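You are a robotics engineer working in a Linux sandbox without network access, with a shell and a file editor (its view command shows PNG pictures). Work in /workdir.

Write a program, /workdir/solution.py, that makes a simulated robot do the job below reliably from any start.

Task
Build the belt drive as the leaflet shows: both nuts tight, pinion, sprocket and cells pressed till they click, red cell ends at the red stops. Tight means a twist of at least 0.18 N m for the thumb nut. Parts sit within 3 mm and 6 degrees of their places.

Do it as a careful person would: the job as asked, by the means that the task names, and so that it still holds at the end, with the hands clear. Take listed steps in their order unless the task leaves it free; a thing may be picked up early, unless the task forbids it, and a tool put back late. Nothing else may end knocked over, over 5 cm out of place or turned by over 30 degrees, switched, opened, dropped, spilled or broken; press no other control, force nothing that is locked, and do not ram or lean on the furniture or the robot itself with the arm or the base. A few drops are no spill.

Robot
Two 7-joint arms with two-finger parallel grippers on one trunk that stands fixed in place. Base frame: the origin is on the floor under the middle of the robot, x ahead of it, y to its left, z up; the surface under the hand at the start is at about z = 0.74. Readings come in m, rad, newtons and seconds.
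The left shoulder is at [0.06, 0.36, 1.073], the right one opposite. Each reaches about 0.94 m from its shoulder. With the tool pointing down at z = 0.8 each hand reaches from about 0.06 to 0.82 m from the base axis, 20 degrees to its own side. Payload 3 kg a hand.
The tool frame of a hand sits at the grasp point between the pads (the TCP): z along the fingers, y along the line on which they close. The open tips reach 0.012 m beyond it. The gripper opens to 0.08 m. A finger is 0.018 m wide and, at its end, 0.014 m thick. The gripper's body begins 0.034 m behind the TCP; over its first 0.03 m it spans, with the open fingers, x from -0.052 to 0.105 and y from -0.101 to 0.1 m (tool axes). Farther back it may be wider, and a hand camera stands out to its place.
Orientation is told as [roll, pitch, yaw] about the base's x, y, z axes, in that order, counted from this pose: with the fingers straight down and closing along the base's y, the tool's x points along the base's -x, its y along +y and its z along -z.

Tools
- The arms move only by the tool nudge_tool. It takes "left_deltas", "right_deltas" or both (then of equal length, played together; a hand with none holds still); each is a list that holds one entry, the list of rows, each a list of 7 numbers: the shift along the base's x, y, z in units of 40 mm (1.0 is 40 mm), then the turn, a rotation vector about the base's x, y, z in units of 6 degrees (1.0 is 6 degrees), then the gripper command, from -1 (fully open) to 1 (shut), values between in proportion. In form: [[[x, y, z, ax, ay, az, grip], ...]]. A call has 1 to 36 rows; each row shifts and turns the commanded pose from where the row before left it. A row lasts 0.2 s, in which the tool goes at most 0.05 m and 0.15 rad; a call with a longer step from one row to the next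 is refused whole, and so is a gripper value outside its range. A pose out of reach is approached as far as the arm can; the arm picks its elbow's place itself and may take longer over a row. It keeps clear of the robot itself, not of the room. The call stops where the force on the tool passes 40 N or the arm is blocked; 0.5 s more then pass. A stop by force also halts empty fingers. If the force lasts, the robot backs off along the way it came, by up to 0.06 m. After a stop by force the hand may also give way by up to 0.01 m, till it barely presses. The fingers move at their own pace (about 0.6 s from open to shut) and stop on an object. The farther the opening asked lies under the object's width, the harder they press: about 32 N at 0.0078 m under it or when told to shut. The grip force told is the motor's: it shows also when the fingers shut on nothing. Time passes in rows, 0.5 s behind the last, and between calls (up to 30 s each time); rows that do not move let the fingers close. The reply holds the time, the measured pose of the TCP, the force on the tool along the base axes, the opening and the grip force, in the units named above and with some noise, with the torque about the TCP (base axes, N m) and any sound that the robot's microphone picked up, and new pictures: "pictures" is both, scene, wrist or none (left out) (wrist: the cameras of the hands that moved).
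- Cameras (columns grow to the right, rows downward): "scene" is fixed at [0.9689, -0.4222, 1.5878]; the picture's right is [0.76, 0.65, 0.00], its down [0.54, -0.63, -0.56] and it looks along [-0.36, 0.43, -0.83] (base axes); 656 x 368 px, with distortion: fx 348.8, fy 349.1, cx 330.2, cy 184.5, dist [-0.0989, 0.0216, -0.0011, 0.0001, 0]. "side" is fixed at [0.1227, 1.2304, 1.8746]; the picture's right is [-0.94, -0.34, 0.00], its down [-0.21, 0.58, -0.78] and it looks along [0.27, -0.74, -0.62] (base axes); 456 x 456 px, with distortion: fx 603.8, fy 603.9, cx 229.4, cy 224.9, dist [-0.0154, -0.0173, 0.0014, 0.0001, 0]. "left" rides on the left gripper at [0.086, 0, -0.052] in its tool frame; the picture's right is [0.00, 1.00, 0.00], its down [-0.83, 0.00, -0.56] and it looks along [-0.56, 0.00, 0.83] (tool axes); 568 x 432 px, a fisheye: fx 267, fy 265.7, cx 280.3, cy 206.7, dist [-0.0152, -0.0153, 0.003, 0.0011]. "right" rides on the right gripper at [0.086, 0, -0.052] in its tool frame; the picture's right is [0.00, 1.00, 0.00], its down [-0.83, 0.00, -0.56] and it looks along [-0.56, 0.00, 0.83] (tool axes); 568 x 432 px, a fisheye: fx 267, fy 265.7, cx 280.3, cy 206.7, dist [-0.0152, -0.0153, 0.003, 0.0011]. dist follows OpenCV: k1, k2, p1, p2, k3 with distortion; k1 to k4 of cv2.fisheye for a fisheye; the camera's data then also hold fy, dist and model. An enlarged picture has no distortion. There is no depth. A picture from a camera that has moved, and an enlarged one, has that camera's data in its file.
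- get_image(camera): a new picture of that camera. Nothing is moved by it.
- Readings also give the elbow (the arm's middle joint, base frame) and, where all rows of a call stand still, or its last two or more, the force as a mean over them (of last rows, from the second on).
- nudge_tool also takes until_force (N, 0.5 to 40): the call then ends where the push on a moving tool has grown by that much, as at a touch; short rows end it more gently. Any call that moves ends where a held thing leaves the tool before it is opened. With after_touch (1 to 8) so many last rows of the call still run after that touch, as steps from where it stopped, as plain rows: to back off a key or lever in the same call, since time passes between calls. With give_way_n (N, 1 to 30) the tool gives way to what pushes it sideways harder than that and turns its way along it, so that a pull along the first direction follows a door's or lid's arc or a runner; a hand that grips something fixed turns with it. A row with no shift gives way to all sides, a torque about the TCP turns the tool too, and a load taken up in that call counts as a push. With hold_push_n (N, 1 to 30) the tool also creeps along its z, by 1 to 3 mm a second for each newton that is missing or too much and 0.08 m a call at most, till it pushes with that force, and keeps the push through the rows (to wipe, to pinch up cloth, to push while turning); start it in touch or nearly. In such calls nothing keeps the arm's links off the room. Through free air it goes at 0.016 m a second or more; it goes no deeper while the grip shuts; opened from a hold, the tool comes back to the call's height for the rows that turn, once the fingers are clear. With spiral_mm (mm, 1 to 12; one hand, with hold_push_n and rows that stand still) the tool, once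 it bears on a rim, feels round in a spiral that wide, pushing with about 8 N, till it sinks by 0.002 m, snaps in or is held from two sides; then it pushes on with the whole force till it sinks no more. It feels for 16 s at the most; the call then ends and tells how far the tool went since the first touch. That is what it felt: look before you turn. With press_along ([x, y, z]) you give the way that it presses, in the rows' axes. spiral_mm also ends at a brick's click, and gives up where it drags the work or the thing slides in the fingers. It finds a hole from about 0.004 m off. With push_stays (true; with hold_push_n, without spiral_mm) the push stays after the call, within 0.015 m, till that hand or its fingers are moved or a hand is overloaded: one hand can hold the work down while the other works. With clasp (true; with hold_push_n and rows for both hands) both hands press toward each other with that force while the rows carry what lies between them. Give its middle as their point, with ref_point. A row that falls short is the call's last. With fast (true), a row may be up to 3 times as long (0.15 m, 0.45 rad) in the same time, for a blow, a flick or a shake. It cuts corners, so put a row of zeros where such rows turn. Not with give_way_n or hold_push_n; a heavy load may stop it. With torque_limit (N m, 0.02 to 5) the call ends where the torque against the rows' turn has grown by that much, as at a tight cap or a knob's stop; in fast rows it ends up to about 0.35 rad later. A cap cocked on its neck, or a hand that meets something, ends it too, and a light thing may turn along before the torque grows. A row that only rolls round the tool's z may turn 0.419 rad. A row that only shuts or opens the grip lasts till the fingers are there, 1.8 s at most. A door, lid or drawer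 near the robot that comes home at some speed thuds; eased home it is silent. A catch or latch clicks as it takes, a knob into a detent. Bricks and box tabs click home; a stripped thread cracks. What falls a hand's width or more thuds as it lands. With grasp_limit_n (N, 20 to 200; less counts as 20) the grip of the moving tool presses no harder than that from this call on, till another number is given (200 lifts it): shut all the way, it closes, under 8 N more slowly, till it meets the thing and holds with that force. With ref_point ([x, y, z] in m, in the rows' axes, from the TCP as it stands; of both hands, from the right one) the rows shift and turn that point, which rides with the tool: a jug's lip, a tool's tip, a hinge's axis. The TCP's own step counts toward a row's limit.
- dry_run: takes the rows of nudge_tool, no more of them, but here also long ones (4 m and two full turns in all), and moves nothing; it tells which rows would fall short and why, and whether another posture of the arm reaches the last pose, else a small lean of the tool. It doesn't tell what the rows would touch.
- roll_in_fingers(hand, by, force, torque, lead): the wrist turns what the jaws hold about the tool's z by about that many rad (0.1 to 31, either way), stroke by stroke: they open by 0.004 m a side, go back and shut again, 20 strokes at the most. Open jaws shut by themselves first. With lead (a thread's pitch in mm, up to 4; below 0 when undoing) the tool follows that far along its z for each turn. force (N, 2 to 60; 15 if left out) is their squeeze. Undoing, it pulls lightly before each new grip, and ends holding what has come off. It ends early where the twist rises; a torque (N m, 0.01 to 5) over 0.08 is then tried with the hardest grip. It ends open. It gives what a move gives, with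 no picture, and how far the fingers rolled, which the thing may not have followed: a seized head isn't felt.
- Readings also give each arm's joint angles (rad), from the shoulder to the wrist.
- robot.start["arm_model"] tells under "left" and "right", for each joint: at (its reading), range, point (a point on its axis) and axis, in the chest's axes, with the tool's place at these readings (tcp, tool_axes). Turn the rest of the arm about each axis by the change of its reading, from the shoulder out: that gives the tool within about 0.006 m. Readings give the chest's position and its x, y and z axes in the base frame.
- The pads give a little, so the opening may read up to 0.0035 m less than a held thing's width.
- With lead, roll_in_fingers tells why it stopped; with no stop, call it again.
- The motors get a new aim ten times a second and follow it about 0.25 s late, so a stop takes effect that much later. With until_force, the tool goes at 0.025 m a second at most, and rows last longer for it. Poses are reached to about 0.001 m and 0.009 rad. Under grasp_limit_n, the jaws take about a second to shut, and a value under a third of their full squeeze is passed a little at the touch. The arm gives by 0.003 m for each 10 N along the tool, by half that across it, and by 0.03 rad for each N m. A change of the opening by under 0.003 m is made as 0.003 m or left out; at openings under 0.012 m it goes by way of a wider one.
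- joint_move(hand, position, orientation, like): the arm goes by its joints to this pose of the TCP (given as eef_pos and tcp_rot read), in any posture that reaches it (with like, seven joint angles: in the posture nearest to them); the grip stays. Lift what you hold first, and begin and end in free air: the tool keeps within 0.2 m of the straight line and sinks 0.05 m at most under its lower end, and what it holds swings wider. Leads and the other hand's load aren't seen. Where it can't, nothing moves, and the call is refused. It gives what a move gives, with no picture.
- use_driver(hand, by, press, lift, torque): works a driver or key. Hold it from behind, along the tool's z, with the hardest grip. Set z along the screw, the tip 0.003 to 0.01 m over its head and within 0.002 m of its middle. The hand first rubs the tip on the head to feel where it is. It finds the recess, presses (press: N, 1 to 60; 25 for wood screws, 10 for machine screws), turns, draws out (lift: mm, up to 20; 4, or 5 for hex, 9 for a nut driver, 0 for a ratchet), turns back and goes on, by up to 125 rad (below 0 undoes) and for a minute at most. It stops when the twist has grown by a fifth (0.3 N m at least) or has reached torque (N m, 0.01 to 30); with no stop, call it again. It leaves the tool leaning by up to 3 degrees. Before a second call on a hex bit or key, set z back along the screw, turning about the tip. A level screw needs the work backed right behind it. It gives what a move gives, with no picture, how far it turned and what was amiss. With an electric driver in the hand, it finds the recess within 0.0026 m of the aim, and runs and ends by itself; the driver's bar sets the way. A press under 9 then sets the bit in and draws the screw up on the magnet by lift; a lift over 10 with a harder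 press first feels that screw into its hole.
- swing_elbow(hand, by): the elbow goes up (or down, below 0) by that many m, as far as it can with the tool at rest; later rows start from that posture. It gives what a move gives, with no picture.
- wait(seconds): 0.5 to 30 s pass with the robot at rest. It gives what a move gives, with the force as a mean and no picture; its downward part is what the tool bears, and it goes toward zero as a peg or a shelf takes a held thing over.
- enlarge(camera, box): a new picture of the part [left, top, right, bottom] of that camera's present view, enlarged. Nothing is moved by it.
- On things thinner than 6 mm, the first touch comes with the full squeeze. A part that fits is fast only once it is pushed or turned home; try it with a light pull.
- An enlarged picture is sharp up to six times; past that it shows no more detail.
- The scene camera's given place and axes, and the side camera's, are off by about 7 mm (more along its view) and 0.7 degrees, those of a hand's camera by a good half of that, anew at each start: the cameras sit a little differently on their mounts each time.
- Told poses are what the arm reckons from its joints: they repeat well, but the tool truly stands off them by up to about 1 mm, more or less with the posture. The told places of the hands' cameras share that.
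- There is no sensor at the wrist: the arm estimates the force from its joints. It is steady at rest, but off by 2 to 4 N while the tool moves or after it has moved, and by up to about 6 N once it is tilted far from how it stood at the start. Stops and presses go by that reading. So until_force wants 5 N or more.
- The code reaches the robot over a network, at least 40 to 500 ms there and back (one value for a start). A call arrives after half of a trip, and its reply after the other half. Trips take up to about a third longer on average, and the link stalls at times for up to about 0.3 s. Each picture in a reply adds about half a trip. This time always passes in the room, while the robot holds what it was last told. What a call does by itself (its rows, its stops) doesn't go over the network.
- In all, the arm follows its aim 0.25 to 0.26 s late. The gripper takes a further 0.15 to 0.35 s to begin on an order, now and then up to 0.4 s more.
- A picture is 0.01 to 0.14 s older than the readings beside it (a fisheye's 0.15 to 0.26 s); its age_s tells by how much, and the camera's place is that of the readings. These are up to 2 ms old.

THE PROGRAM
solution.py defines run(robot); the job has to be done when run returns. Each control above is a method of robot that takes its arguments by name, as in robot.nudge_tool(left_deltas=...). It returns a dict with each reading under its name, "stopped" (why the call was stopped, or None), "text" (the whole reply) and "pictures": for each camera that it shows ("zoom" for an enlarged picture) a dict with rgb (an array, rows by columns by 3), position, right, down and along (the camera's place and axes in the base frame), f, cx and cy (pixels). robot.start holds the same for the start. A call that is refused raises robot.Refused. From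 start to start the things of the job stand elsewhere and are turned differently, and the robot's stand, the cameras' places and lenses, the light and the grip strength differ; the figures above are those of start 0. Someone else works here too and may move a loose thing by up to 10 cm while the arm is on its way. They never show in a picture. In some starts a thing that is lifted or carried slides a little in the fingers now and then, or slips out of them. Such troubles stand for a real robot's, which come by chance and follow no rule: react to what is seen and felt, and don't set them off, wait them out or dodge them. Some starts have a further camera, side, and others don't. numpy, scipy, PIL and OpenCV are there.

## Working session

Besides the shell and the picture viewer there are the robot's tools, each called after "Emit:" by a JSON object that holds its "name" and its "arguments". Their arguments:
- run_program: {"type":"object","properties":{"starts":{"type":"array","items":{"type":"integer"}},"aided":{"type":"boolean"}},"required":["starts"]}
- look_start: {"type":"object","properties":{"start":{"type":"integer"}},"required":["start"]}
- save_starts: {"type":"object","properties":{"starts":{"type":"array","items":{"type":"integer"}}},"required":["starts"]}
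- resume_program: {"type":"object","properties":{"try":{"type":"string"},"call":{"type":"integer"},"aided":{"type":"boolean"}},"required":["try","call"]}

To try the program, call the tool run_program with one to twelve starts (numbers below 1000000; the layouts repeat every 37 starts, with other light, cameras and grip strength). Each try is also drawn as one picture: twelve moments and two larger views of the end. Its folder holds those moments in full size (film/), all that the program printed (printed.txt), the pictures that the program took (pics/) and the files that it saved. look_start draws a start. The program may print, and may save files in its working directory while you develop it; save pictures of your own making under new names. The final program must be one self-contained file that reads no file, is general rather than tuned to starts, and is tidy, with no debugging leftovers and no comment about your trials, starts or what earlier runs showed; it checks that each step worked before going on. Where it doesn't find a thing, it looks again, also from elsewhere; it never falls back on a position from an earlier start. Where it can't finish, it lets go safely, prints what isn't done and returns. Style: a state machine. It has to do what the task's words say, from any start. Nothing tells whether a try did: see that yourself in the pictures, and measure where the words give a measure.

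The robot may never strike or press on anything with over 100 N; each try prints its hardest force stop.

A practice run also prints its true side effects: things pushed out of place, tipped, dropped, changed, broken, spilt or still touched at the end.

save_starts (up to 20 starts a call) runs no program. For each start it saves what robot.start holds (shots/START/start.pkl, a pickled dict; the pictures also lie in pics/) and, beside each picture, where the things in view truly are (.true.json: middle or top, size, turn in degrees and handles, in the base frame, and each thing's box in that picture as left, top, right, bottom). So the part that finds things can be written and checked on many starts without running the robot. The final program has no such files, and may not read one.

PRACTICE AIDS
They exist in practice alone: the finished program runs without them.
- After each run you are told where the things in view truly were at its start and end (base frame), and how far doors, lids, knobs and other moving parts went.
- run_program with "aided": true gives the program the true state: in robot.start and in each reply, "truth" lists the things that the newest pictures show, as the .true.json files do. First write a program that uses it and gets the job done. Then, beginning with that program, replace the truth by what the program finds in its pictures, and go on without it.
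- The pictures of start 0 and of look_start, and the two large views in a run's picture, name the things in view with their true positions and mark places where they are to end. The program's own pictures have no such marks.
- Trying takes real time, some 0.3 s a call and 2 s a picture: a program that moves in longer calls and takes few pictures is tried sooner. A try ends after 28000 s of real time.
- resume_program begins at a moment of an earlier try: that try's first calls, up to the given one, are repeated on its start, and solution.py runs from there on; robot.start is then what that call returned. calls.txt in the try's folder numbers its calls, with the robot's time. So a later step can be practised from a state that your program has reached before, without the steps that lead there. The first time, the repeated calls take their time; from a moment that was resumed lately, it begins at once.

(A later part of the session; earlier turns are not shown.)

```bash
cd /workdir; cat src/55_bench.py src/65_pilot.py
```

```text
# ---------------------------------------------------------------------------- the bench

KIT = [BRIDGE, *GEARS.values(), SPROCKET, MOTOR, CELL, CELL, NUT, NUT, *BUSHES.values(), PINION]
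PLATE_HEIGHT = 740 - TABLE_Z
MOST_DOUBTS = 3  # A sighting that has come to nothing this often is not believed again.


def least_score(kind):
    """Steel mirrors what is round it, so less is asked of the motor's looks."""
    return 0.42 if kind is MOTOR else 0.5


def convincing(kind, sighting):
    return sighting.score > least_score(kind)


def confirming(kind, sighting):
    """Less is asked of a part that was just put there, and least of a white one on the white plate."""
    return sighting.score > (0.18 if kind.colour == "white" else 0.3)


def nearest_views(views, point, others, count=3):
    """The pictures that show a point and its surroundings best."""
    around = point + 15 * np.array([Z, Z + X, Z - X, Z + Y, Z - Y])
    return sorted(views, key=lambda view: -view.sees(around, others).mean() ** 2 * view.pixels_per_mm(point))[:count]


def free_floor(points, things):
    """Which points of the floor lie neither under some things nor right beside the parts among them."""
    free = np.ones(points.shape[:-1], bool)
    for thing in things:
        hull = cv2.convexHull(thing.points[:, :2].astype(np.float32))[:, 0]
        normals = unit(np.roll(hull, -1, 0) - hull)[:, ::-1] * (1, -1)
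        free &= (points[..., :2] @ normals.T - (hull * normals).sum(1)).max(-1) > 4 * isinstance(thing, Part)
    return free


def rough_plate(views):
    """Where the plate stands, judged by the work board under it."""
    steps = np.arange(-650, 650, Overview.SPACING)
    patches = Overview(views, grid(steps + 700, steps, [PLATE_HEIGHT + BOARD_Z])).patches("board")
    for patch in patches[:1]:
        middle, sides, angle = cv2.minAreaRect(patch[:, :2].astype(np.float32))
        yaw = wrapped(2 * (angle + 90 * (sides[0] > sides[1])) * DEG) / 2
        if np.allclose(sorted(sides), (np.ptp(BOARD_X), np.ptp(BOARD_Y)), atol=45):
            return pose((*middle, PLATE_HEIGHT), turn(Z * yaw)) @ pose((-np.mean(BOARD_X), 0, 0))
    return None


def calibrate(camera, plate, views):
    """Learns from close pictures of the plate how a camera really sits; gives the plate's fit."""
    shifts = grid(ticks(-30, 30, 3), ticks(-30, 30, 3), [0]).reshape(-1, 3)
    plate = best_places(PLATE, [plate @ pose(rotation=turn(Z * yaw * DEG)) for yaw in (-3, 0, 3)], shifts, views, ())[0]
    for _ in range(4):
        fit = fit_edges(PLATE, plate, views, (10, 10, 0, 0, 0, 0.05), (8, 8, 6, 4, 3, 2, 1, 0.7, 0.7),
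                        mount_doubt=(4, 4, 4, 0.01, 0.01, 0.01), spacing=3)
        camera.mount, plate = camera.mount @ fit.correction, fit.pose
        if np.linalg.norm(fit.correction[:3, 3]) < 0.2:
            break
    return fit


class Bench:
    """What is known of the work place."""

    def __init__(self, plate):
        self.plate, self.furniture, self.parts, self.surveyed = plate, [], [], False
        self.refuted = []

    @property
    def table(self):
        return self.plate[2, 3] + TABLE_Z

    def screens(self, but=None):
        """The things that may hide a part."""
        parts = [part for part in self.parts if part is not but]
        return [Thing(PLATE, self.plate), Thing(BOARD, self.plate), *self.furniture, *parts]

    def relief(self, but=None, below=math.inf):
        """The relief of the things that begin below some height."""
        things = self.screens(but) + [Thing(shape, self.plate) for shape in FITTINGS]
        return Relief([thing for thing in things if thing.points[:, 2].min() < below], self.table)

    def put_down(self, part, place):
        """Notes a part's place, set onto what lies close under it."""
        part.pose = place
        lowest = part.points[part.points[:, 2] < part.points[:, 2].min() + 1]
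        gaps = self.relief(but=part).gaps(np.array([pose(point) for point in lowest]), np.zeros((1, 3)), 1)
        if (abs(gaps) < 4.5).any():
            part.pose = shifted(place, -np.percentile(gaps[abs(gaps) < 4.5], 25) * Z)
        if part not in self.parts:
            self.parts.append(part)

    def floor(self, points):
        """The height of the table, the board or the plate under some points."""
        local = apply(inverse(self.plate), points)[..., :2]
        level = np.full(local.shape[:-1], float(TABLE_Z))
        for slab in (BOARD.solids[0], PLATE.solids[0]):
            low, high = slab.bounds
            level[((local > low[:2] + 1) & (local < high[:2] - 1)).all(-1)] = high[2]
        return level + self.plate[2, 3]

    def over_the_plate(self, points):
        return self.floor(points) > self.plate[2, 3] - 1

    def open_side(self, point):
        """The level direction from a point that leads toward the plate and away from the nearest furniture."""
        way = unit((self.plate[:3, 3] - point) * (1, 1, 0))
        if self.furniture:
            offsets = (point - np.vstack([thing.points for thing in self.furniture])) * (1, 1, 0)
            way += unit(offsets[np.linalg.norm(offsets, axis=1).argmin()])
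        return unit(way)

    def against_the_plate(self, views, but=None):
        """The views, made fit for finding a pale part on the plate."""
        top = apply(self.plate, grid(np.arange(-59, 60), np.arange(-101, 102), [0.5]).reshape(-1, 3))
        in_sight = [top[view.sees(top, self.screens(but))] for view in views]
        return [against_white(view, points) if len(points) else view for view, points in zip(views, in_sight)]

    def learn_colour(self, camera, views):
        points = apply(self.plate, grid(ticks(*BOARD_X, 15), ticks(*BOARD_Y, 15), [BOARD_Z]).reshape(-1, 3))
        colours = [sample(view.rgb, view.project(points)[None])[0][view.sees(points, self.screens())] for view in views]
        camera.board_colour = np.median(np.vstack(colours), axis=0)

    def find_furniture(self, views):
        """Finds the leaflet behind the board and the basket beside it, if they are there."""
        shifts = grid(ticks(-20, 20, 5), ticks(-30, 30, 6), [0]).reshape(-1, 3)
        leaning = [turn(Z * yaw * DEG) @ turn(Y * LEAFLET_LEAN) for yaw in range(-15, 16, 6)]
        leaflets = [pose((x, y, LEAFLET_Z), lean) for x in (190, 230, 270) for y in range(-300, 301, 60)
                    for lean in leaning]
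        baskets = [pose((x, side * y, TABLE_Z)) for x in range(-120, 201, 40) for y in (490, 550) for side in (-1, 1)]
        for shape, whole, places in ((LEAFLET, LEAFLET, leaflets), (BASKET_RIM, BASKET, baskets)):
            place = best_places(shape, [self.plate @ place for place in places], shifts, views, ())[0]
            for _ in range(4):
                starts = [shifted(turned_about(apply(place, shape.middle), turn(Z * yaw * DEG)) @ place, nudge * Y)
                          for yaw, nudge in itertools.product((0, -2, 2), (0, -7, 7))]
                fits = [fit_edges(shape, start, views, (8, 8, 0, 0, 0, 0.05), (6, 4, 2, 1), spacing=10)
                        for start in starts]
                place = max(fits, key=lambda fit: fit.support).pose
            if looks(shape, place, np.zeros((1, 3)), views, ())[0] > 0.2:
                self.furniture.append(Thing(whole, place))

    def implausibility(self, kind, place, shifts=np.zeros((1, 3))):
        """What speaks against a place: that the part sinks into the floor, or stands on its head."""
        points = apply(place, kind.shape.points)
        lowest = points[np.argsort(points[:, 2])[::len(points) // 24][:8]] + shifts[:, None]
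        sunk = (self.floor(lowest) - lowest[..., 2]).max(1)
        on_its_head = place[2, 2] < -0.6 and kind is not CELL and not kind.reversible
        return 0.03 * np.maximum(sunk - 2.5, 0) + 0.08 * on_its_head

    def weighed(self, kind, sighting, known):
        """A sighting, marked down for lying within known things, and up for being white on the white plate."""
        points = apply(sighting.pose, kind.badge.points)
        intrusion = max(0, 0.7 - free_floor(points, known).mean())
        excuse = kind.colour == "white" and self.over_the_plate(points).mean() > 0.5
        return Sighting(sighting.pose, sighting.score - 0.55 * intrusion + 0.1 * excuse)

    def search(self, kind, spot, views, but=None, radius=9):
        """Looks for a part that rests, in any attitude, on or round a spot."""
        others, steps = self.screens(but), ticks(-radius, radius, 3)
        shifts = grid(steps, steps, (-9, -4.5, 0, 8)).reshape(-1, 3)
        places = [resting(kind, attitude, spot) for attitude in attitudes(kind)]
        starts = best_places(kind.shape, places, shifts, views, others, lambda p: self.implausibility(kind, p, shifts))
        sightings = [settle(kind, start, views, others) for start in starts[:5]]
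        for sighting in sightings:
            sighting.score -= self.implausibility(kind, sighting.pose)[0]
        return max(sightings, key=lambda sighting: sighting.score)

    def find_again(self, part, views):
        """Looks closely for a part at and round its last known place."""
        others = self.screens(but=part)
        if part.kind.faint and self.over_the_plate(part.points).any():
            views = self.against_the_plate(views, but=part)
        kept = settle(part.kind, part.pose, views, others)
        if kept.score < 0.8:
            spot = apply(part.pose, part.kind.badge.middle)
            spot[2] = max(self.floor(spot), part.points[:, 2].min() - 4)
            found = self.search(part.kind, spot, views, but=part)
            kept = found if found.score > kept.score + 0.02 else kept
        kept = levelled(part.kind, settle(part.kind, kept.pose, views, others, 1.5), views, others)
        return self.weighed(part.kind, way_up(kept, views) if part.kind is NUT else kept, self.furniture)

    def measure_seat(self, step, views):
        """Where a step's seat is for the arm that took these pictures, in its present posture."""
        fit = fit_edges(PLATE, self.plate, views, (1.5, 1.5, 0, 0, 0, 0.006), (3, 2, 1, 0.7, 0.7), self.parts)
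        plate = fit.pose if fit.support > 0.25 else self.plate
        seat = plate @ step.seat
        for carrier in [part for part in self.parts if part.kind is step.carrier]:
            start = plate @ inverse(self.plate) @ carrier.pose
            others = self.screens(but=carrier)
            fit = fit_edges(carrier.shape, start, views, (0.5, 0.5, 0, 0, 0, 0), (1.5, 1, 0.6), others)
            seat = shifted(seat, fit.pose[:3, 3] - start[:3, 3])
        return seat

    def find_on_seat(self, step, seat, views):
        """Looks for a part on its seat, or caught above it."""
        kind, others = step.kind, self.screens()
        seated = settle(kind, seat, views, others, 1.5, may_lean=False)
        above = best_places(kind.shape, [shifted(seat, z * Z) for z in ticks(0, step.guide + 2, 3)], np.zeros((1, 3)),
                            views, others)
        caught = max((settle(kind, start, views, others, 3.0) for start in above[:2]), key=lambda found: found.score)
        return caught if caught.score > seated.score + 0.06 else seated

    def missing(self):
        kinds = list(KIT)
        for part in self.parts:
            kinds.remove(part.kind)
        return kinds

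    def best_sighting(self, kind, patches, views, level=0.0):
        """The best sighting of a part among patches of its colour, at some level above the floor."""
        best = Sighting(None, 0.0)
        for patch in patches[:12]:
            if best.score < 0.78 and kind.may_cover(len(patch) * Overview.SPACING ** 2):
                spot = np.array([*patch.mean(0)[:2], self.floor(patch.mean(0)) + level])
                radius = np.clip(np.ptp(patch, axis=0).max() / 2 - kind.badge.reach + 6, 9, 18)
                sighting = self.search(kind, spot, nearest_views(views, spot, self.screens()), radius=radius)
                sighting = self.weighed(kind, sighting, [] if level else self.furniture + self.parts)
                middle = apply(sighting.pose, kind.shape.middle)
                doubts = sum(part.kind is kind and np.linalg.norm(middle - part.middle) < 15 for part in self.refuted)
                if doubts:
                    sighting.score = min(sighting.score, least_score(kind) + 0.01 * (MOST_DOUBTS - doubts))
                if all(np.linalg.norm(middle - part.middle) > 9 for part in self.parts):
                    best = max(best, sighting, key=lambda found: found.score)
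        return best

    def find_parts(self, views, on_plate=False, around=None):
        """Looks, everywhere or round a point, for all parts whose place is not known, the plain ones first."""
        @functools.cache
        def evidence(white_on_white):
            fit_views = self.against_the_plate(views) if white_on_white else views
            return fit_views, Overview(fit_views, floor, (5, 13, 24, 31), self.screens())

        steps = np.arange(-480, 480, Overview.SPACING)
        floor = apply(self.plate, grid(steps[abs(steps) < 340], steps, [0]))
        floor[..., 2] = self.floor(floor)
        allowed = on_plate | ~self.over_the_plate(floor[:, :, 0])
        if around is not None:
            allowed &= np.linalg.norm(floor[:, :, 0, :2] - around[:2], axis=-1) < 190
        for kind in self.missing():
            fit_views, overview = evidence(on_plate and kind.pale)
            patches = overview.patches(kind.colour, allowed & free_floor(overview.floor, self.furniture + self.parts))
            best = self.best_sighting(kind, patches, fit_views if kind.faint else views)
            if convincing(kind, best):
                self.put_down(Part(kind.shape, best.pose, kind), best.pose)

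    def find_on_top(self, kind, views):
        """Looks for a part that has fallen onto the drive."""
        sightings, steps = [], np.arange(-124, 125, Overview.SPACING)
        fit_views = self.against_the_plate(views) if kind.pale else views
        for level in (1, 15, 30, 45, 60):
            overview = Overview(fit_views, apply(self.plate, grid(steps, steps, [level])), (5, 13), self.screens())
            patches = overview.patches(kind.colour)
            sightings.append(self.best_sighting(kind, patches, fit_views if kind.faint else views, level))
        best = max(sightings, key=lambda found: found.score)
        if convincing(kind, best):
            self.put_down(Part(kind.shape, best.pose, kind), best.pose)


def vantage(arm, origin, x, y, height, pitch, yaw):
    """A pose over a point; the right hand's is the mirror image of the left hand's."""
    return pose((origin[0] + x, origin[1] + arm.side * y, height), attitude_of(Y * pitch * DEG, arm.side * yaw * DEG))


class Pilot:
    """Takes the hands over the bench without touching anything."""

    def __init__(self, arms, bench):
        self.arms, self.bench = arms, bench

    def headroom(self, arm, tools):
        """How far the hand and its load could sink from the worst of some poses."""
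        relief, tools = self.bench.relief(), np.array(tools)
        openings = ticks(*sorted((arm.opening, arm.asked_opening)), 30)
        gaps = [relief.clearance(tools, opening, ROOMY) for opening in openings]
        if arm.load:
            gaps.append(relief.gaps(tools @ arm.load.pose, arm.load.shape.points, ROOMY[0]))
        return np.min(gaps)

    def hover(self, arm, tool):
        """The pose, raised till the hand and its load are well clear of everything."""
        return shifted(tool, max(0, 5 - self.headroom(arm, [tool])) * Z)

    def fly(self, arm, goal, tolerance=2.0):
        """Up, across and down to a pose in free air."""
        def raised(tool, level):
            return shifted(tool, max(0, level - tool[2, 3]) * Z)

        start = arm.pose
        level = min(start[2, 3], goal[2, 3])
        if not near(start, goal, 90, 20 * DEG):
            level = max(level, self.bench.plate[2, 3] + 80)
        across = [shifted(tool, (level - tool[2, 3]) * Z) for tool in arm.route([goal], pace=15)]
        level += max(0, 4 - self.headroom(arm, across))
        corners = [raised(tool, level) for tool in (start, goal) if tool[2, 3] < level - 0.5]
        arm.move(*corners, goal, tolerance=tolerance)

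    def reach(self, arm, goal, tolerance):
        """Flies to a pose; an arm whose joints get to their ends on the way is lifted and straightened first."""
        try:
            self.fly(arm, goal, tolerance)
        except OutOfReach:
            for _ in range(4):
                rise = max(0, self.bench.plate[2, 3] + 230 - arm.pose[2, 3])
                arm.nudge(arm.route([shifted(arm.pose, rise * Z)], pace=20))
            if arm.pose[2, 3] > self.bench.plate[2, 3] + 170:
                arm.straighten(arm.within_reach(pose(arm.pose[:3, 3], POINTING_DOWN))[:3, 3])
            self.fly(arm, goal, tolerance)

    def park(self, arm):
        """Takes a hand out of the way, to a place high above the board's end."""
        home = pose((680, self.bench.plate[1, 3] + 430 * arm.side, 1000), POINTING_DOWN)
        if arm.miss(home) > 30:
            self.reach(arm, home, tolerance=20)
        if arm.twist > 0.4:
            arm.straighten(home[:3, 3])

    def travel(self, arm, goal, tolerance=2.0):
        for other in self.arms:
            if other is not arm or arm.twist > 1.8:
                self.park(other)
        self.reach(arm, goal, tolerance)

    def ready_fingers(self, arm, opening):
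        """Sets the empty fingers, once they are clear of anything that stands between them."""
        present, arm.asked_opening = arm.asked_opening, opening
        clear = self.hover(arm, arm.pose)
        arm.asked_opening = present
        if arm.miss(clear) > 2:
            arm.move(clear)
        arm.set_fingers(opening)

    def approach(self, arm, *goals):
        """Comes down on the first goal from above and feels its way on; tells whether it touched something."""
        self.travel(arm, self.hover(arm, goals[0]), tolerance=0.8)
        return arm.feel_towards(*goals)

    def parallel_vantages(self, arm, tool):
        """Pairs of poses with the same attitude to measure from: one off to a side, and one at the pose given."""
        def awkwardness(option):
            return option[2, 3] / 20 + min(arm.strain(option), 50)

        sideways, main = unit(tool[:3, 1] * (1, 1, 0)), self.hover(arm, tool)
        options = [self.hover(arm, arm.within_reach(shifted(tool, 20 * Z + side * 55 * sideways))) for side in (-1, 1)]
        return [[option, main] for option in sorted(options, key=awkwardness)]

    def crossed_vantages(self, arm, thing):
        """Pairs of upright poses over a thing that are a quarter turn apart, the least turn from here first."""
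        over = pose((*thing.middle[:2], thing.points[:, 2].max() + 30))
        tools = [self.hover(arm, arm.within_reach(tool)) for tool in over @ SPINS[::6] @ pose(rotation=POINTING_DOWN)]
        pairs = [sorted((tool, tools[index - 2]), key=arm.turn_to) for index, tool in enumerate(tools)]
        return sorted(pairs, key=lambda pair: arm.turn_to(pair[1]))

    def clearest_views(self, arm, pairs, thing):
        """Close pictures of a thing from that pair of poses which shows it best, an earlier pair for choice."""
        def flaw(tool):
            seen = arm.view_from(tool).sees(thing.points, self.bench.screens(but=thing)).mean()
            return max(0.0, 0.95 - seen) + min(arm.strain(tool), 100) / 100

        flaws = [0.02 * rank + sum(map(flaw, pair)) for rank, pair in enumerate(pairs)]
        return self.close_views(arm, pairs[np.argmin(flaws)], thing.points)

    def close_views(self, arm, vantages, points):
        views = []
        for vantage in vantages:
            self.travel(arm, vantage)
            views.append(arm.look_closely(points))
        return views

    def views_round(self, arm, origin, places):
        """Wide pictures from some places round a point, with the fingers open."""
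        arm.asked_opening, views = FULL_OPENING, []
        for place in places:
            self.travel(arm, self.hover(arm, arm.within_reach(vantage(arm, origin, *place))), tolerance=8)
            views.append(arm.look())
        return views
```

```bash
cd /workdir; cat src/45_search.py src/50_arm.py src/53_relief.py
```

```text
# ------------------------------------------------------------------ searching by looks

def grid(xs, ys, zs):
    return np.stack(np.meshgrid(xs, ys, zs, indexing="ij"), -1).astype(float)


def sunflower(count):
    """Points spread evenly over the unit disc."""
    radii, angles = np.sqrt((np.arange(count) + 0.5) / count), 2.39996 * np.arange(count)
    return np.c_[radii * np.cos(angles), radii * np.sin(angles)]


def template(shape, place, view, others):
    """What a shape at this place should show: channels, pixels, and weights that sum up its looks.

    Its colours count for it inside its outline and against it just outside, and its edges
    count for it.  The last result is the share of the shape that is in sight.
    """
    eye, rim = apply(inverse(place), view.eye), max(4.0, 0.06 * shape.reach)
    facing = swing(Z, unit(shape.middle - eye))[:, :2].T
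    probes = shape.middle + (shape.reach + rim) * sunflower(350 if shape.reach < 60 else 1500) @ facing
    core, body, halo = (shape.entries(eye, probes, slack) for slack in (0.5, -0.3 * rim, -rim))
    inside = np.isfinite(core.min(0))
    outside = np.isfinite(halo.min(0)) & ~np.isfinite(body.min(0))
    colours = np.array([CHANNELS[solid.colour] for solid in shape.solids])
    edge, tangents, _ = shape.outline(eye, min(0.2 * shape.reach, 12))
    points = apply(place, np.vstack([eye + (probes - eye)[inside] * core.min(0)[inside, None], probes[outside], edge]))
    pixels, seen = view.project(points), view.sees(points, others)
    dx, dy = (view.project(apply(place, edge + 0.1 * tangents)) - pixels[len(pixels) - len(edge):]).T
    directions = np.rint(np.arctan2(dx, -dy) / math.pi * EDGE_DIRECTIONS).astype(int) % EDGE_DIRECTIONS
    channels = np.concatenate([colours[core.argmin(0)[inside]], colours[halo.argmin(0)[outside]],
                               len(COLOURS) + directions])
    group = np.repeat([0, 1, 2], [inside.sum(), outside.sum(), len(edge)])[seen]
    weights = (np.array([0.6, -0.6, 0.4]) / np.maximum(np.bincount(group, minlength=3), 5))[group]
    return channels[seen], pixels[seen], weights / 255, np.mean(seen)


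def looks(shape, place, shifts, views, others):
    """How much the pictures look like the shape, from 0 to 1, at each of some small shifts of its place."""
    total, sight = np.zeros(len(shifts)), 0.0
    middle = apply(place, shape.middle)
    for view in views:
        channels, pixels, weights, share = template(shape, place, view, others)
        if share > 0.2:
            moves = view.feature_index(view.project(middle + shifts) - view.project(middle))
            index = channels * view.features[0].size + view.feature_index(pixels)
            total += share * (view.features.take(index + moves[:, None], mode="clip") @ weights)
            sight += share
    return total / max(sight, 0.6)


def best_places(shape, places, shifts, views, others, penalty=lambda place: 0):
    """Some rough places, each at its best shift, the best first."""
    scores = np.array([looks(shape, place, shifts, views, others) - penalty(place) for place in places])
    return [shifted(places[index], shifts[scores[index].argmax()]) for index in np.argsort(-scores.max(1))]


def attitudes(kind):
    """The ways in which a part may stand, lean or lie."""
    if kind is BRIDGE:
        return [turn(Z * bearing) for bearing in np.arange(0, math.tau, 4 * DEG)]
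    tilts = [tilt * DEG for tilt in (0, 15, 30, 55, 75, 90, 105, 125, 155, 180) if tilt <= 90 or not kind.reversible]
    return [turn(Z * bearing) @ turn(Y * tilt) for tilt in tilts for bearing in np.linspace(
        0, math.tau, max(1, round(math.tau * math.sin(tilt) * kind.shape.reach / 8)), endpoint=False)]


def resting(kind, attitude, spot):
    """The place of a part with its coloured portion over the spot and its lowest point level with it."""
    offsets = (kind.shape.points - kind.badge.middle) @ attitude.T
    return pose(spot - offsets[:, 2].min() * Z - attitude @ kind.badge.middle, attitude)


@dataclass
class Sighting:
    pose: np.ndarray
    score: float


def judge(kind, fit, views, others):
    """How well a fitted part agrees with the pictures, from 0 to 1."""
    return Sighting(fit.pose, 0.6 * looks(kind.shape, fit.pose, np.zeros((1, 3)), views, others)[0] + 0.4 * fit.support)


def settle(kind, start, views, others, doubt=4.0, may_lean=True):
    """Fits a part from a rough place."""
    angle = min(0.3, 1.5 * doubt / kind.shape.reach)
    turns = (angle, angle, angle * (kind is BRIDGE)) if may_lean else (0, 0, angle)
    windows = [doubt * share for share in (1, 0.7, 0.5) if doubt * share > 1] + [1, 0.6, 0.6]
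    fit = fit_edges(kind.shape, start, views, (doubt, doubt, doubt, *turns), windows, others,
                    start[:3, :3] if may_lean else np.eye(3))
    return judge(kind, fit, views, others)


def level_axis(place):
    """The upright or level direction that is nearest to a part's axis."""
    axis = place[:3, 2]
    return np.sign(axis[2]) * Z if abs(axis[2]) > 0.7 else unit(axis * (1, 1, 0))


def levelled(kind, sighting, views, others):
    """The part set upright or lying flat, if the pictures agree with that as well."""
    axis, level = sighting.pose[:3, 2], level_axis(sighting.pose)
    if angle_between(axis, level) > min(16 * DEG, 3 / kind.shape.reach):
        return sighting
    start = turned_about(apply(sighting.pose, kind.shape.middle), swing(axis, level)) @ sighting.pose
    righted = settle(kind, start, views, others, 1.5, may_lean=False)
    return righted if righted.score > sighting.score - 0.06 else sighting


def way_up(sighting, views):
    """A thumb nut looks much the same on its head; the dark mouth of its bore tells which way up it is."""
    def brightness(place):
        mouth = np.c_[2.5 * sunflower(40), np.full(40, NUT.length * (place[2, 2] > 0))]
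        return sum(sample(view.rgb, view.project(apply(place, mouth))[None]).mean() for view in views)

    turned = sighting.pose @ pose(20 * Z, turn(X * math.pi))
    clearer = abs(turned[2, 2]) > 0.6 and brightness(turned) < 0.8 * brightness(sighting.pose)
    return Sighting(turned, sighting.score) if clearer else sighting


def find_in_hand(kind, taken, views, sure_of_lean):
    """Where a part sits between the pads: as it was taken, slid along its axis, or shifted and turned."""
    def fitted(start, doubt, handicap, **options):
        found = judge(kind, fit_edges(kind.shape, start, views, doubt, (1.5, 1.5, 1, 0.6, 0.6), **options), views, ())
        return Sighting(found.pose, found.score - handicap - 0.2 * angle_between(found.pose[:3, 2], taken[:3, 2]))

    views = [view.from_the_hand() for view in views]
    lean, size_doubt = 0.004 if sure_of_lean else 0.04, 0.02 * (kind is not BRIDGE)
    across = unit(np.cross(Y, apply(taken, kind.shape.middle) - views[0].eye))
    sightings = [fitted(shifted(taken, aside * across), (0.3, 0.5, 0.3, 0.004, lean, 0.004), 0.03 * abs(aside),
                        size_doubt=size_doubt) for aside in (0, -1.2, 1.2)]
    axes = turn(Y * math.atan2(taken[0, 2], taken[2, 2]))
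    slid = best_places(kind.shape, [taken], np.outer(ticks(-14, 14, 1), axes[:, 2]), views, ())[0]
    sightings.append(fitted(slid, (0.4, 0.5, 2, 0.004, lean, 0.004), 0.04, size_doubt=size_doubt, axes=axes))
    angles = np.arange(-50, 51, 10) * DEG * min(1, 25 / kind.shape.reach)
    turned = best_places(kind.shape, [turned_about(PAD_CENTRE * Z, turn(Y * angle)) @ taken for angle in angles],
                         grid(ticks(-9, 9, 1.5), [0], ticks(-6, 15, 1.5)).reshape(-1, 3), views, ())
    doubt = (2, 0.5, 2, 0.01, min(0.15, 3 / kind.shape.reach), 0.01)
    sightings += [fitted(start, doubt, 0.12) for start in turned[:4]]
    return max(sightings, key=lambda sighting: sighting.score)


class Overview:
    """The colours that several pictures agree on, at some heights over a grid of floor points.

    A picture counts only where it shows no known thing, down to the lowest of the heights.
    """
    SPACING = 4

    def __init__(self, views, floor, heights=(0,), known=()):
        self.floor, flat = floor[:, :, 0], floor.reshape(-1, 3)
        self.agreed = np.zeros((len(COLOURS), *self.floor.shape[:2]))
        for height in heights:
            total, count = np.zeros((len(COLOURS), len(flat)), np.float32), np.zeros(len(flat))
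            for view in views:
                rays = flat + height * Z - view.eye
                beyond = view.eye + rays * (1 - (height - heights[0]) / rays[:, 2:])
                seen = view.sees(beyond, known)
                colours = view.features[:len(COLOURS)].reshape(len(COLOURS), -1)
                total[:, seen] += np.log(colours[:, view.feature_index(view.project(beyond[seen]))] / 255 + 0.1)
                count += seen
            agreed = (np.exp(total / np.maximum(count, 1)) - 0.1) * (count >= (2 if height else 1))
            self.agreed = np.maximum(self.agreed, agreed.reshape(self.agreed.shape))

    def patches(self, colour, free=True):
        """The points of each patch of a colour where the ground is free, the largest first."""
        labels, count = ndimage.label(ndimage.gaussian_filter(self.agreed[CHANNELS[colour]] * free, 0.8) > 0.3)
        return sorted((self.floor[labels == label] for label in range(1, count + 1)), key=len, reverse=True)


# ---------------------------------------------------------------------------- the robot

POINTING_DOWN = np.diag([-1.0, 1.0, -1.0])
FULL_OPENING = 80


class Trouble(Exception):
    """Something did not go as planned."""


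class OutOfReach(Trouble):
    """The arm's joints did not let it get to a pose."""


def attitude_of(tilt, yaw):
    """The tool's rotation when it is yawed about the vertical and then tilted."""
    return turn(tilt) @ turn(Z * yaw) @ POINTING_DOWN


def wrapped(angle):
    return (angle + math.pi) % math.tau - math.pi


class Link:
    """The line to the robot; it keeps the latest readings and counts the clicks that are heard."""

    def __init__(self, robot):
        self.robot, self.readings, self.clicks = robot, dict(robot.start), 0

    def call(self, control, **arguments):
        try:
            reply = getattr(self.robot, control)(**arguments)
        except self.robot.Refused as refusal:
            raise Trouble(f"{control} was refused: {refusal}") from refusal
        self.readings.update(reply)
        self.clicks += any(line.startswith("heard:") and "snap" in line for line in reply["text"].splitlines())
        return reply


class Arm:
    """One arm with its gripper and hand camera."""
    UPPER_ARM, FOREARM, WRIST_OFFSET, WRIST_HEIGHT = 326.6, 392.8, 88, 207
    LONGEST_STRETCH = 713
    HOME_JOINTS = [0.0, 0.3, 0.0, 1.8, 0.0, 1.1, 0.0]

    def __init__(self, link, name):
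        self.link, self.name, self.side = link, name, 1 if name == "left" else -1
        model = link.readings["arm_model"][name]
        self.shoulder = 1000 * np.add(link.readings["chest position"], model["point"][1])
        self.roll_middle, self.roll_reach = np.mean(model["range"][6]), np.ptp(model["range"][6]) / 2
        self.asked_opening, self.load = FULL_OPENING, None
        self.picture = link.call("get_image", camera=name)["pictures"][name]
        axes = np.transpose([self.picture[axis] for axis in ("right", "down", "along")])
        told = pose(1000 * np.asarray(self.picture["position"]), Rotation.from_matrix(axes).as_matrix())
        self.camera = Camera(inverse(self.pose) @ told, guess_board_colour(self.picture))

    def reading(self, what):
        return np.asarray(self.link.readings[f"{self.name}_{what}"], float)

    @property
    def pose(self):
        rotation = Rotation.from_euler("xyz", self.reading("tcp_rot")).as_matrix() @ POINTING_DOWN
        return pose(1000 * self.reading("eef_pos"), rotation)

    @property
    def opening(self):
        return 1000 * float(self.reading("width"))

    @property
    def twist(self):
        """How far the upper arm is wound about itself."""
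        return abs(self.reading("joint angles")[[0, 2]]).max()

    def view(self, picture=None):
        return View(picture or self.picture, self.camera, self.pose, self.opening, self.load)

    def view_from(self, tool):
        """The camera's field of view as it would be at another pose."""
        return View(self.picture, self.camera, tool, self.asked_opening, self.load)

    def look(self):
        return self.view(self.link.call("get_image", camera=self.name)["pictures"][self.name])

    def look_closely(self, points, border=10):
        """An enlarged picture of some points and a border round them, once the arm has come to rest."""
        self.link.call("wait", seconds=0.5)
        wide = self.view()
        pixels, border = wide.project(points), border * wide.pixels_per_mm(np.mean(points, axis=0))
        half = min(max(np.ptp(pixels, axis=0).max() / 2 + border, 48), 200)
        middle = np.clip((pixels.min(0) + pixels.max(0)) / 2, half, wide.size - half)
        box = [*(middle - half), *(middle + half)]
        return self.view(self.link.call("enlarge", camera=self.name, box=[float(x) for x in box])["pictures"]["zoom"])

    def posture(self, tools):
        """For tool poses, with the elbow up: the arm's stretch, the wrist's bend and its roll from mid-range."""
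        x, y, z = (tools[..., :3, axis] for axis in range(3))
        top = tools[..., :3, 3] - self.WRIST_HEIGHT * z - self.shoulder
        outward = unit(top * (1, 1, 0))
        for _ in range(3):
            wrist = top - self.WRIST_OFFSET * outward
            stretch, line = np.linalg.norm(wrist, axis=-1, keepdims=True), unit(wrist)
            cosine = (self.FOREARM ** 2 + stretch ** 2 - self.UPPER_ARM ** 2) / (2 * self.FOREARM * stretch)
            droop = np.arccos(np.clip(cosine, -1, 1)) + 12 * DEG
            forearm = line * np.cos(droop) + unit(line * line[..., 2:] - Z) * np.sin(droop)
            along = (forearm * z).sum(-1, keepdims=True)
            outward = unit(forearm - along * z)
        roll = self.side * np.arctan2(-(outward * y).sum(-1), -(outward * x).sum(-1))
        return stretch[..., 0], np.arccos(along[..., 0]), wrapped(roll - self.roll_middle)

    def strain(self, tools, steepest=63 * DEG):
        """How awkward tool poses are for the arm; infinite where it cannot take them."""
        stretch, bend, roll = self.posture(tools)
        tilt = np.arccos(np.clip(-tools[..., 2, 2], -1, 1))
        excesses = ((stretch - 670) / 40, (stretch - 700) / 8, (abs(roll) / DEG - 90) / 70, (25 - bend / DEG) / 15)
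        possible = (stretch < self.LONGEST_STRETCH) & (abs(roll) < self.roll_reach - 10 * DEG) & (tilt < steepest)
        return np.where(possible, (tilt / (30 * DEG)) ** 2 + sum(np.maximum(e, 0) ** 2 for e in excesses), np.inf)

    def within_reach(self, tool):
        """The pose, drawn toward the shoulder as far as need be."""
        while self.posture(tool)[0] > self.LONGEST_STRETCH - 5:
            tool = shifted(tool, 5 * unit((self.shoulder - tool[:3, 3]) * (1, 1, 0)))
        return tool

    def tilt_and_yaw(self, tool, roll):
        """A pose's tilt, and its yaw counted on in the way that the wrist's roll allows."""
        tilt = swing(-Z, tool[:3, 2])
        level = tilt.T @ tool[:3, :3] @ POINTING_DOWN
        dx, dy, _ = tool[:3, 3] - self.shoulder
        guess = math.atan2(dy, dx) + self.side * roll
        return rotation_vector(tilt), guess + wrapped(math.atan2(level[1, 0], level[0, 0]) - guess)

    def turn_to(self, tool):
        """How far the wrist has to roll to get to a pose."""
        return abs(self.roll_middle + self.posture(tool)[2] - self.reading("joint angles")[6])

    def route(self, goals, pace=40.0):
        """Poses, one for each row, along straight lines through the goals, easing off at each."""
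        poses = [self.pose]
        tilt, yaw = self.tilt_and_yaw(poses[0], self.reading("joint angles")[6])
        for goal in goals:
            start = poses[-1]
            new_tilt, new_yaw = self.tilt_and_yaw(goal, self.roll_middle + self.posture(goal)[2])
            if abs(wrapped(new_yaw - yaw)) < 0.2:
                new_yaw = yaw + wrapped(new_yaw - yaw)
            shift = goal[:3, 3] - start[:3, 3]
            size = max(np.linalg.norm(shift) / pace, (np.linalg.norm(new_tilt - tilt) + abs(new_yaw - yaw)) / 0.14)
            count = math.ceil(size + min(2.0, 6 * size) + 1e-6)
            speeds = np.minimum(np.minimum(np.arange(count) + 1, count - np.arange(count)), 3)
            for share in np.cumsum(speeds) / speeds.sum():
                attitude = attitude_of(tilt + share * (new_tilt - tilt), yaw + share * (new_yaw - yaw))
                poses.append(pose(start[:3, 3] + share * shift, attitude))
            tilt, yaw = new_tilt, new_yaw
        return poses

    def rows(self, poses):
        grip = 1 - 2 * self.asked_opening / FULL_OPENING
        return [np.r_[(b[:3, 3] - a[:3, 3]) / 40, rotation_vector(b[:3, :3] @ a[:3, :3].T) / (6 * DEG), grip].tolist()
                for a, b in itertools.pairwise(poses)]

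    def nudge(self, poses, **options):
        """Moves the tool along the poses; gives the last reply."""
        rows = self.rows(poses)
        for first in range(0, len(rows), 36):
            reply = self.link.call("nudge_tool", **{f"{self.name}_deltas": [rows[first:first + 36]]}, **options)
            if reply["stopped"]:
                break
        return reply

    def miss(self, goal):
        """How far the tool is off a pose, a turn counting by what it does 60 mm away."""
        error = inverse(goal) @ self.pose
        return np.linalg.norm(error[:3, 3]) + 60 * np.linalg.norm(rotation_vector(error[:3, :3]))

    def move(self, *goals, tolerance=2.0, pace=40.0):
        """Moves through free air, and corrects the last pose till it is met."""
        for _ in range(4):
            reply = self.nudge(self.route(goals, pace))
            if reply["stopped"]:
                raise Trouble(f"the {self.name} arm was stopped: {reply['stopped']}")
            if self.miss(goals[-1]) < tolerance:
                return
            goals = goals[-1:]
        if self.miss(goals[-1]) > 3 * tolerance + 2:
            raise OutOfReach(f"the {self.name} arm did not reach its goal")

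    def straighten(self, position):
        """Takes the arm into its plainest posture at a position near by, if it can."""
        with contextlib.suppress(Trouble):
            self.link.call("joint_move", hand=self.name, position=[float(x) for x in position / 1000],
                           orientation=[0.0, 0.0, 0.0], like=self.HOME_JOINTS)

    def feel_towards(self, *goals, pace=5.0):
        """Moves slowly; tells whether something was touched on the way."""
        return bool(self.nudge(self.route(goals, pace), until_force=7)["stopped"])

    def lift(self, height):
        """Rises slowly, and tells whether that went freely; a hand that is held back comes down again."""
        start = self.pose
        stopped = all(self.feel_towards(shifted(start, rise * Z)) for rise in (height, height + 4))
        if stopped or self.reading("force")[2] < -6.5:
            self.feel_towards(start)
            return False
        return True

    def push_down(self, force, **options):
        return self.nudge([self.pose] * 6, hold_push_n=force, press_along=[0, 0, -1], **options)

    def roll(self, angle, pitch, **options):
        """Screws down what is between the fingers, and leaves them open; gives the angle and why it stopped."""
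        text = self.link.call("roll_in_fingers", hand=self.name, by=angle, lead=pitch, **options)["text"]
        self.load, self.asked_opening = None, self.opening
        stop = re.search(r"^stopped: (.*)", text, re.MULTILINE)
        return float(re.search(r"fingers rolled: (-?[\d.]+)", text)[1]), stop[1] if stop else ""

    def set_fingers(self, opening):
        self.asked_opening = min(opening, FULL_OPENING)
        self.nudge([self.pose] * 2)


# ---------------------------------------------------------------------------- clearances

MARGINS = (1, 2, 4, 12)
# How wide a berth the fingers and the gripper's body give to things, and the body's berth below.
TIGHT, FAIR, ROOMY = (1, 2, 1), (1, 4, 3), (4, 12, 6)
BODY_POINTS = np.vstack([solid.surface(5) for solid in HAND_BODY])


@functools.lru_cache(maxsize=32)
def finger_points(opening):
    points = np.vstack([solid.surface(2.5) for solid in fingers(opening)])
    return points[(points[:, 2] > -9) | (abs(points[:, 1]) > opening / 2 + 13)]


@functools.lru_cache(maxsize=48)
def stamp(shape, place):
    """The corner of a thing's footprint and its heights there, widened by each of the margins."""
    place = np.frombuffer(place).reshape(4, 4)
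    points, teeth = apply(place, shape.points), max(solid.teeth for solid in shape.solids)
    low, high = points.min(0).astype(int) - MARGINS[-1] - 3, points.max(0).astype(int) + MARGINS[-1] + 3
    cells, sky = grid(np.arange(low[0], high[0]), np.arange(low[1], high[1]), [low[2]]), 1e5
    eye = (low + high) / 2 * (1, 1, 0) + (sky + low[2]) * Z
    shares = shape.entries(apply(inverse(place), eye), apply(inverse(place), cells.reshape(-1, 3)), -0.3 - teeth).min(0)
    heights = (low[2] + sky * (1 - np.minimum(shares, 1.005)) - 0.3 - teeth).reshape(cells.shape[:2]).astype(np.float32)
    return low[:2], np.array([cv2.dilate(heights, cv2.getStructuringElement(cv2.MORPH_ELLIPSE, (2 * margin + 1,) * 2))
                              for margin in MARGINS])


class Relief:
    """The height of everything on the table, for keeping the hand clear of it."""
    CORNER, SIZE = np.array([150, -750]), np.array([1000, 1500])

    def __init__(self, things, table):
        self.heights = np.full((len(MARGINS), *self.SIZE), table, np.float32)
        for thing in things:
            corner, heights = stamp(thing.shape, thing.pose.tobytes())
            (i, j), (a, b) = np.maximum(corner - self.CORNER, 0), np.maximum(self.CORNER - corner, 0)
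            area = self.heights[:, i:i + heights.shape[1] - a, j:j + heights.shape[2] - b]
            np.maximum(area, heights[:, a:a + area.shape[1], b:b + area.shape[2]], out=area)

    def gaps(self, frames, points, margin):
        """For each frame, how far points that are fixed in it could sink before they touch something."""
        frames = frames.astype(np.float32)
        placed = frames[:, :3, :3] @ points.T.astype(np.float32) + frames[:, :3, 3:]
        i, j = (np.clip(placed[:, k] - self.CORNER[k] + 0.5, 0, self.SIZE[k] - 1).astype(np.int32) for k in (0, 1))
        return (placed[:, 2] - self.heights[MARGINS.index(margin)][i, j]).min(1)

    def clearance(self, tools, opening, berth):
        """How far the hand could sink from each pose."""
        return np.minimum(self.gaps(tools, finger_points(round(opening)), berth[0]) - 0.6,
                          self.gaps(tools, BODY_POINTS, berth[1]) - berth[2])
```

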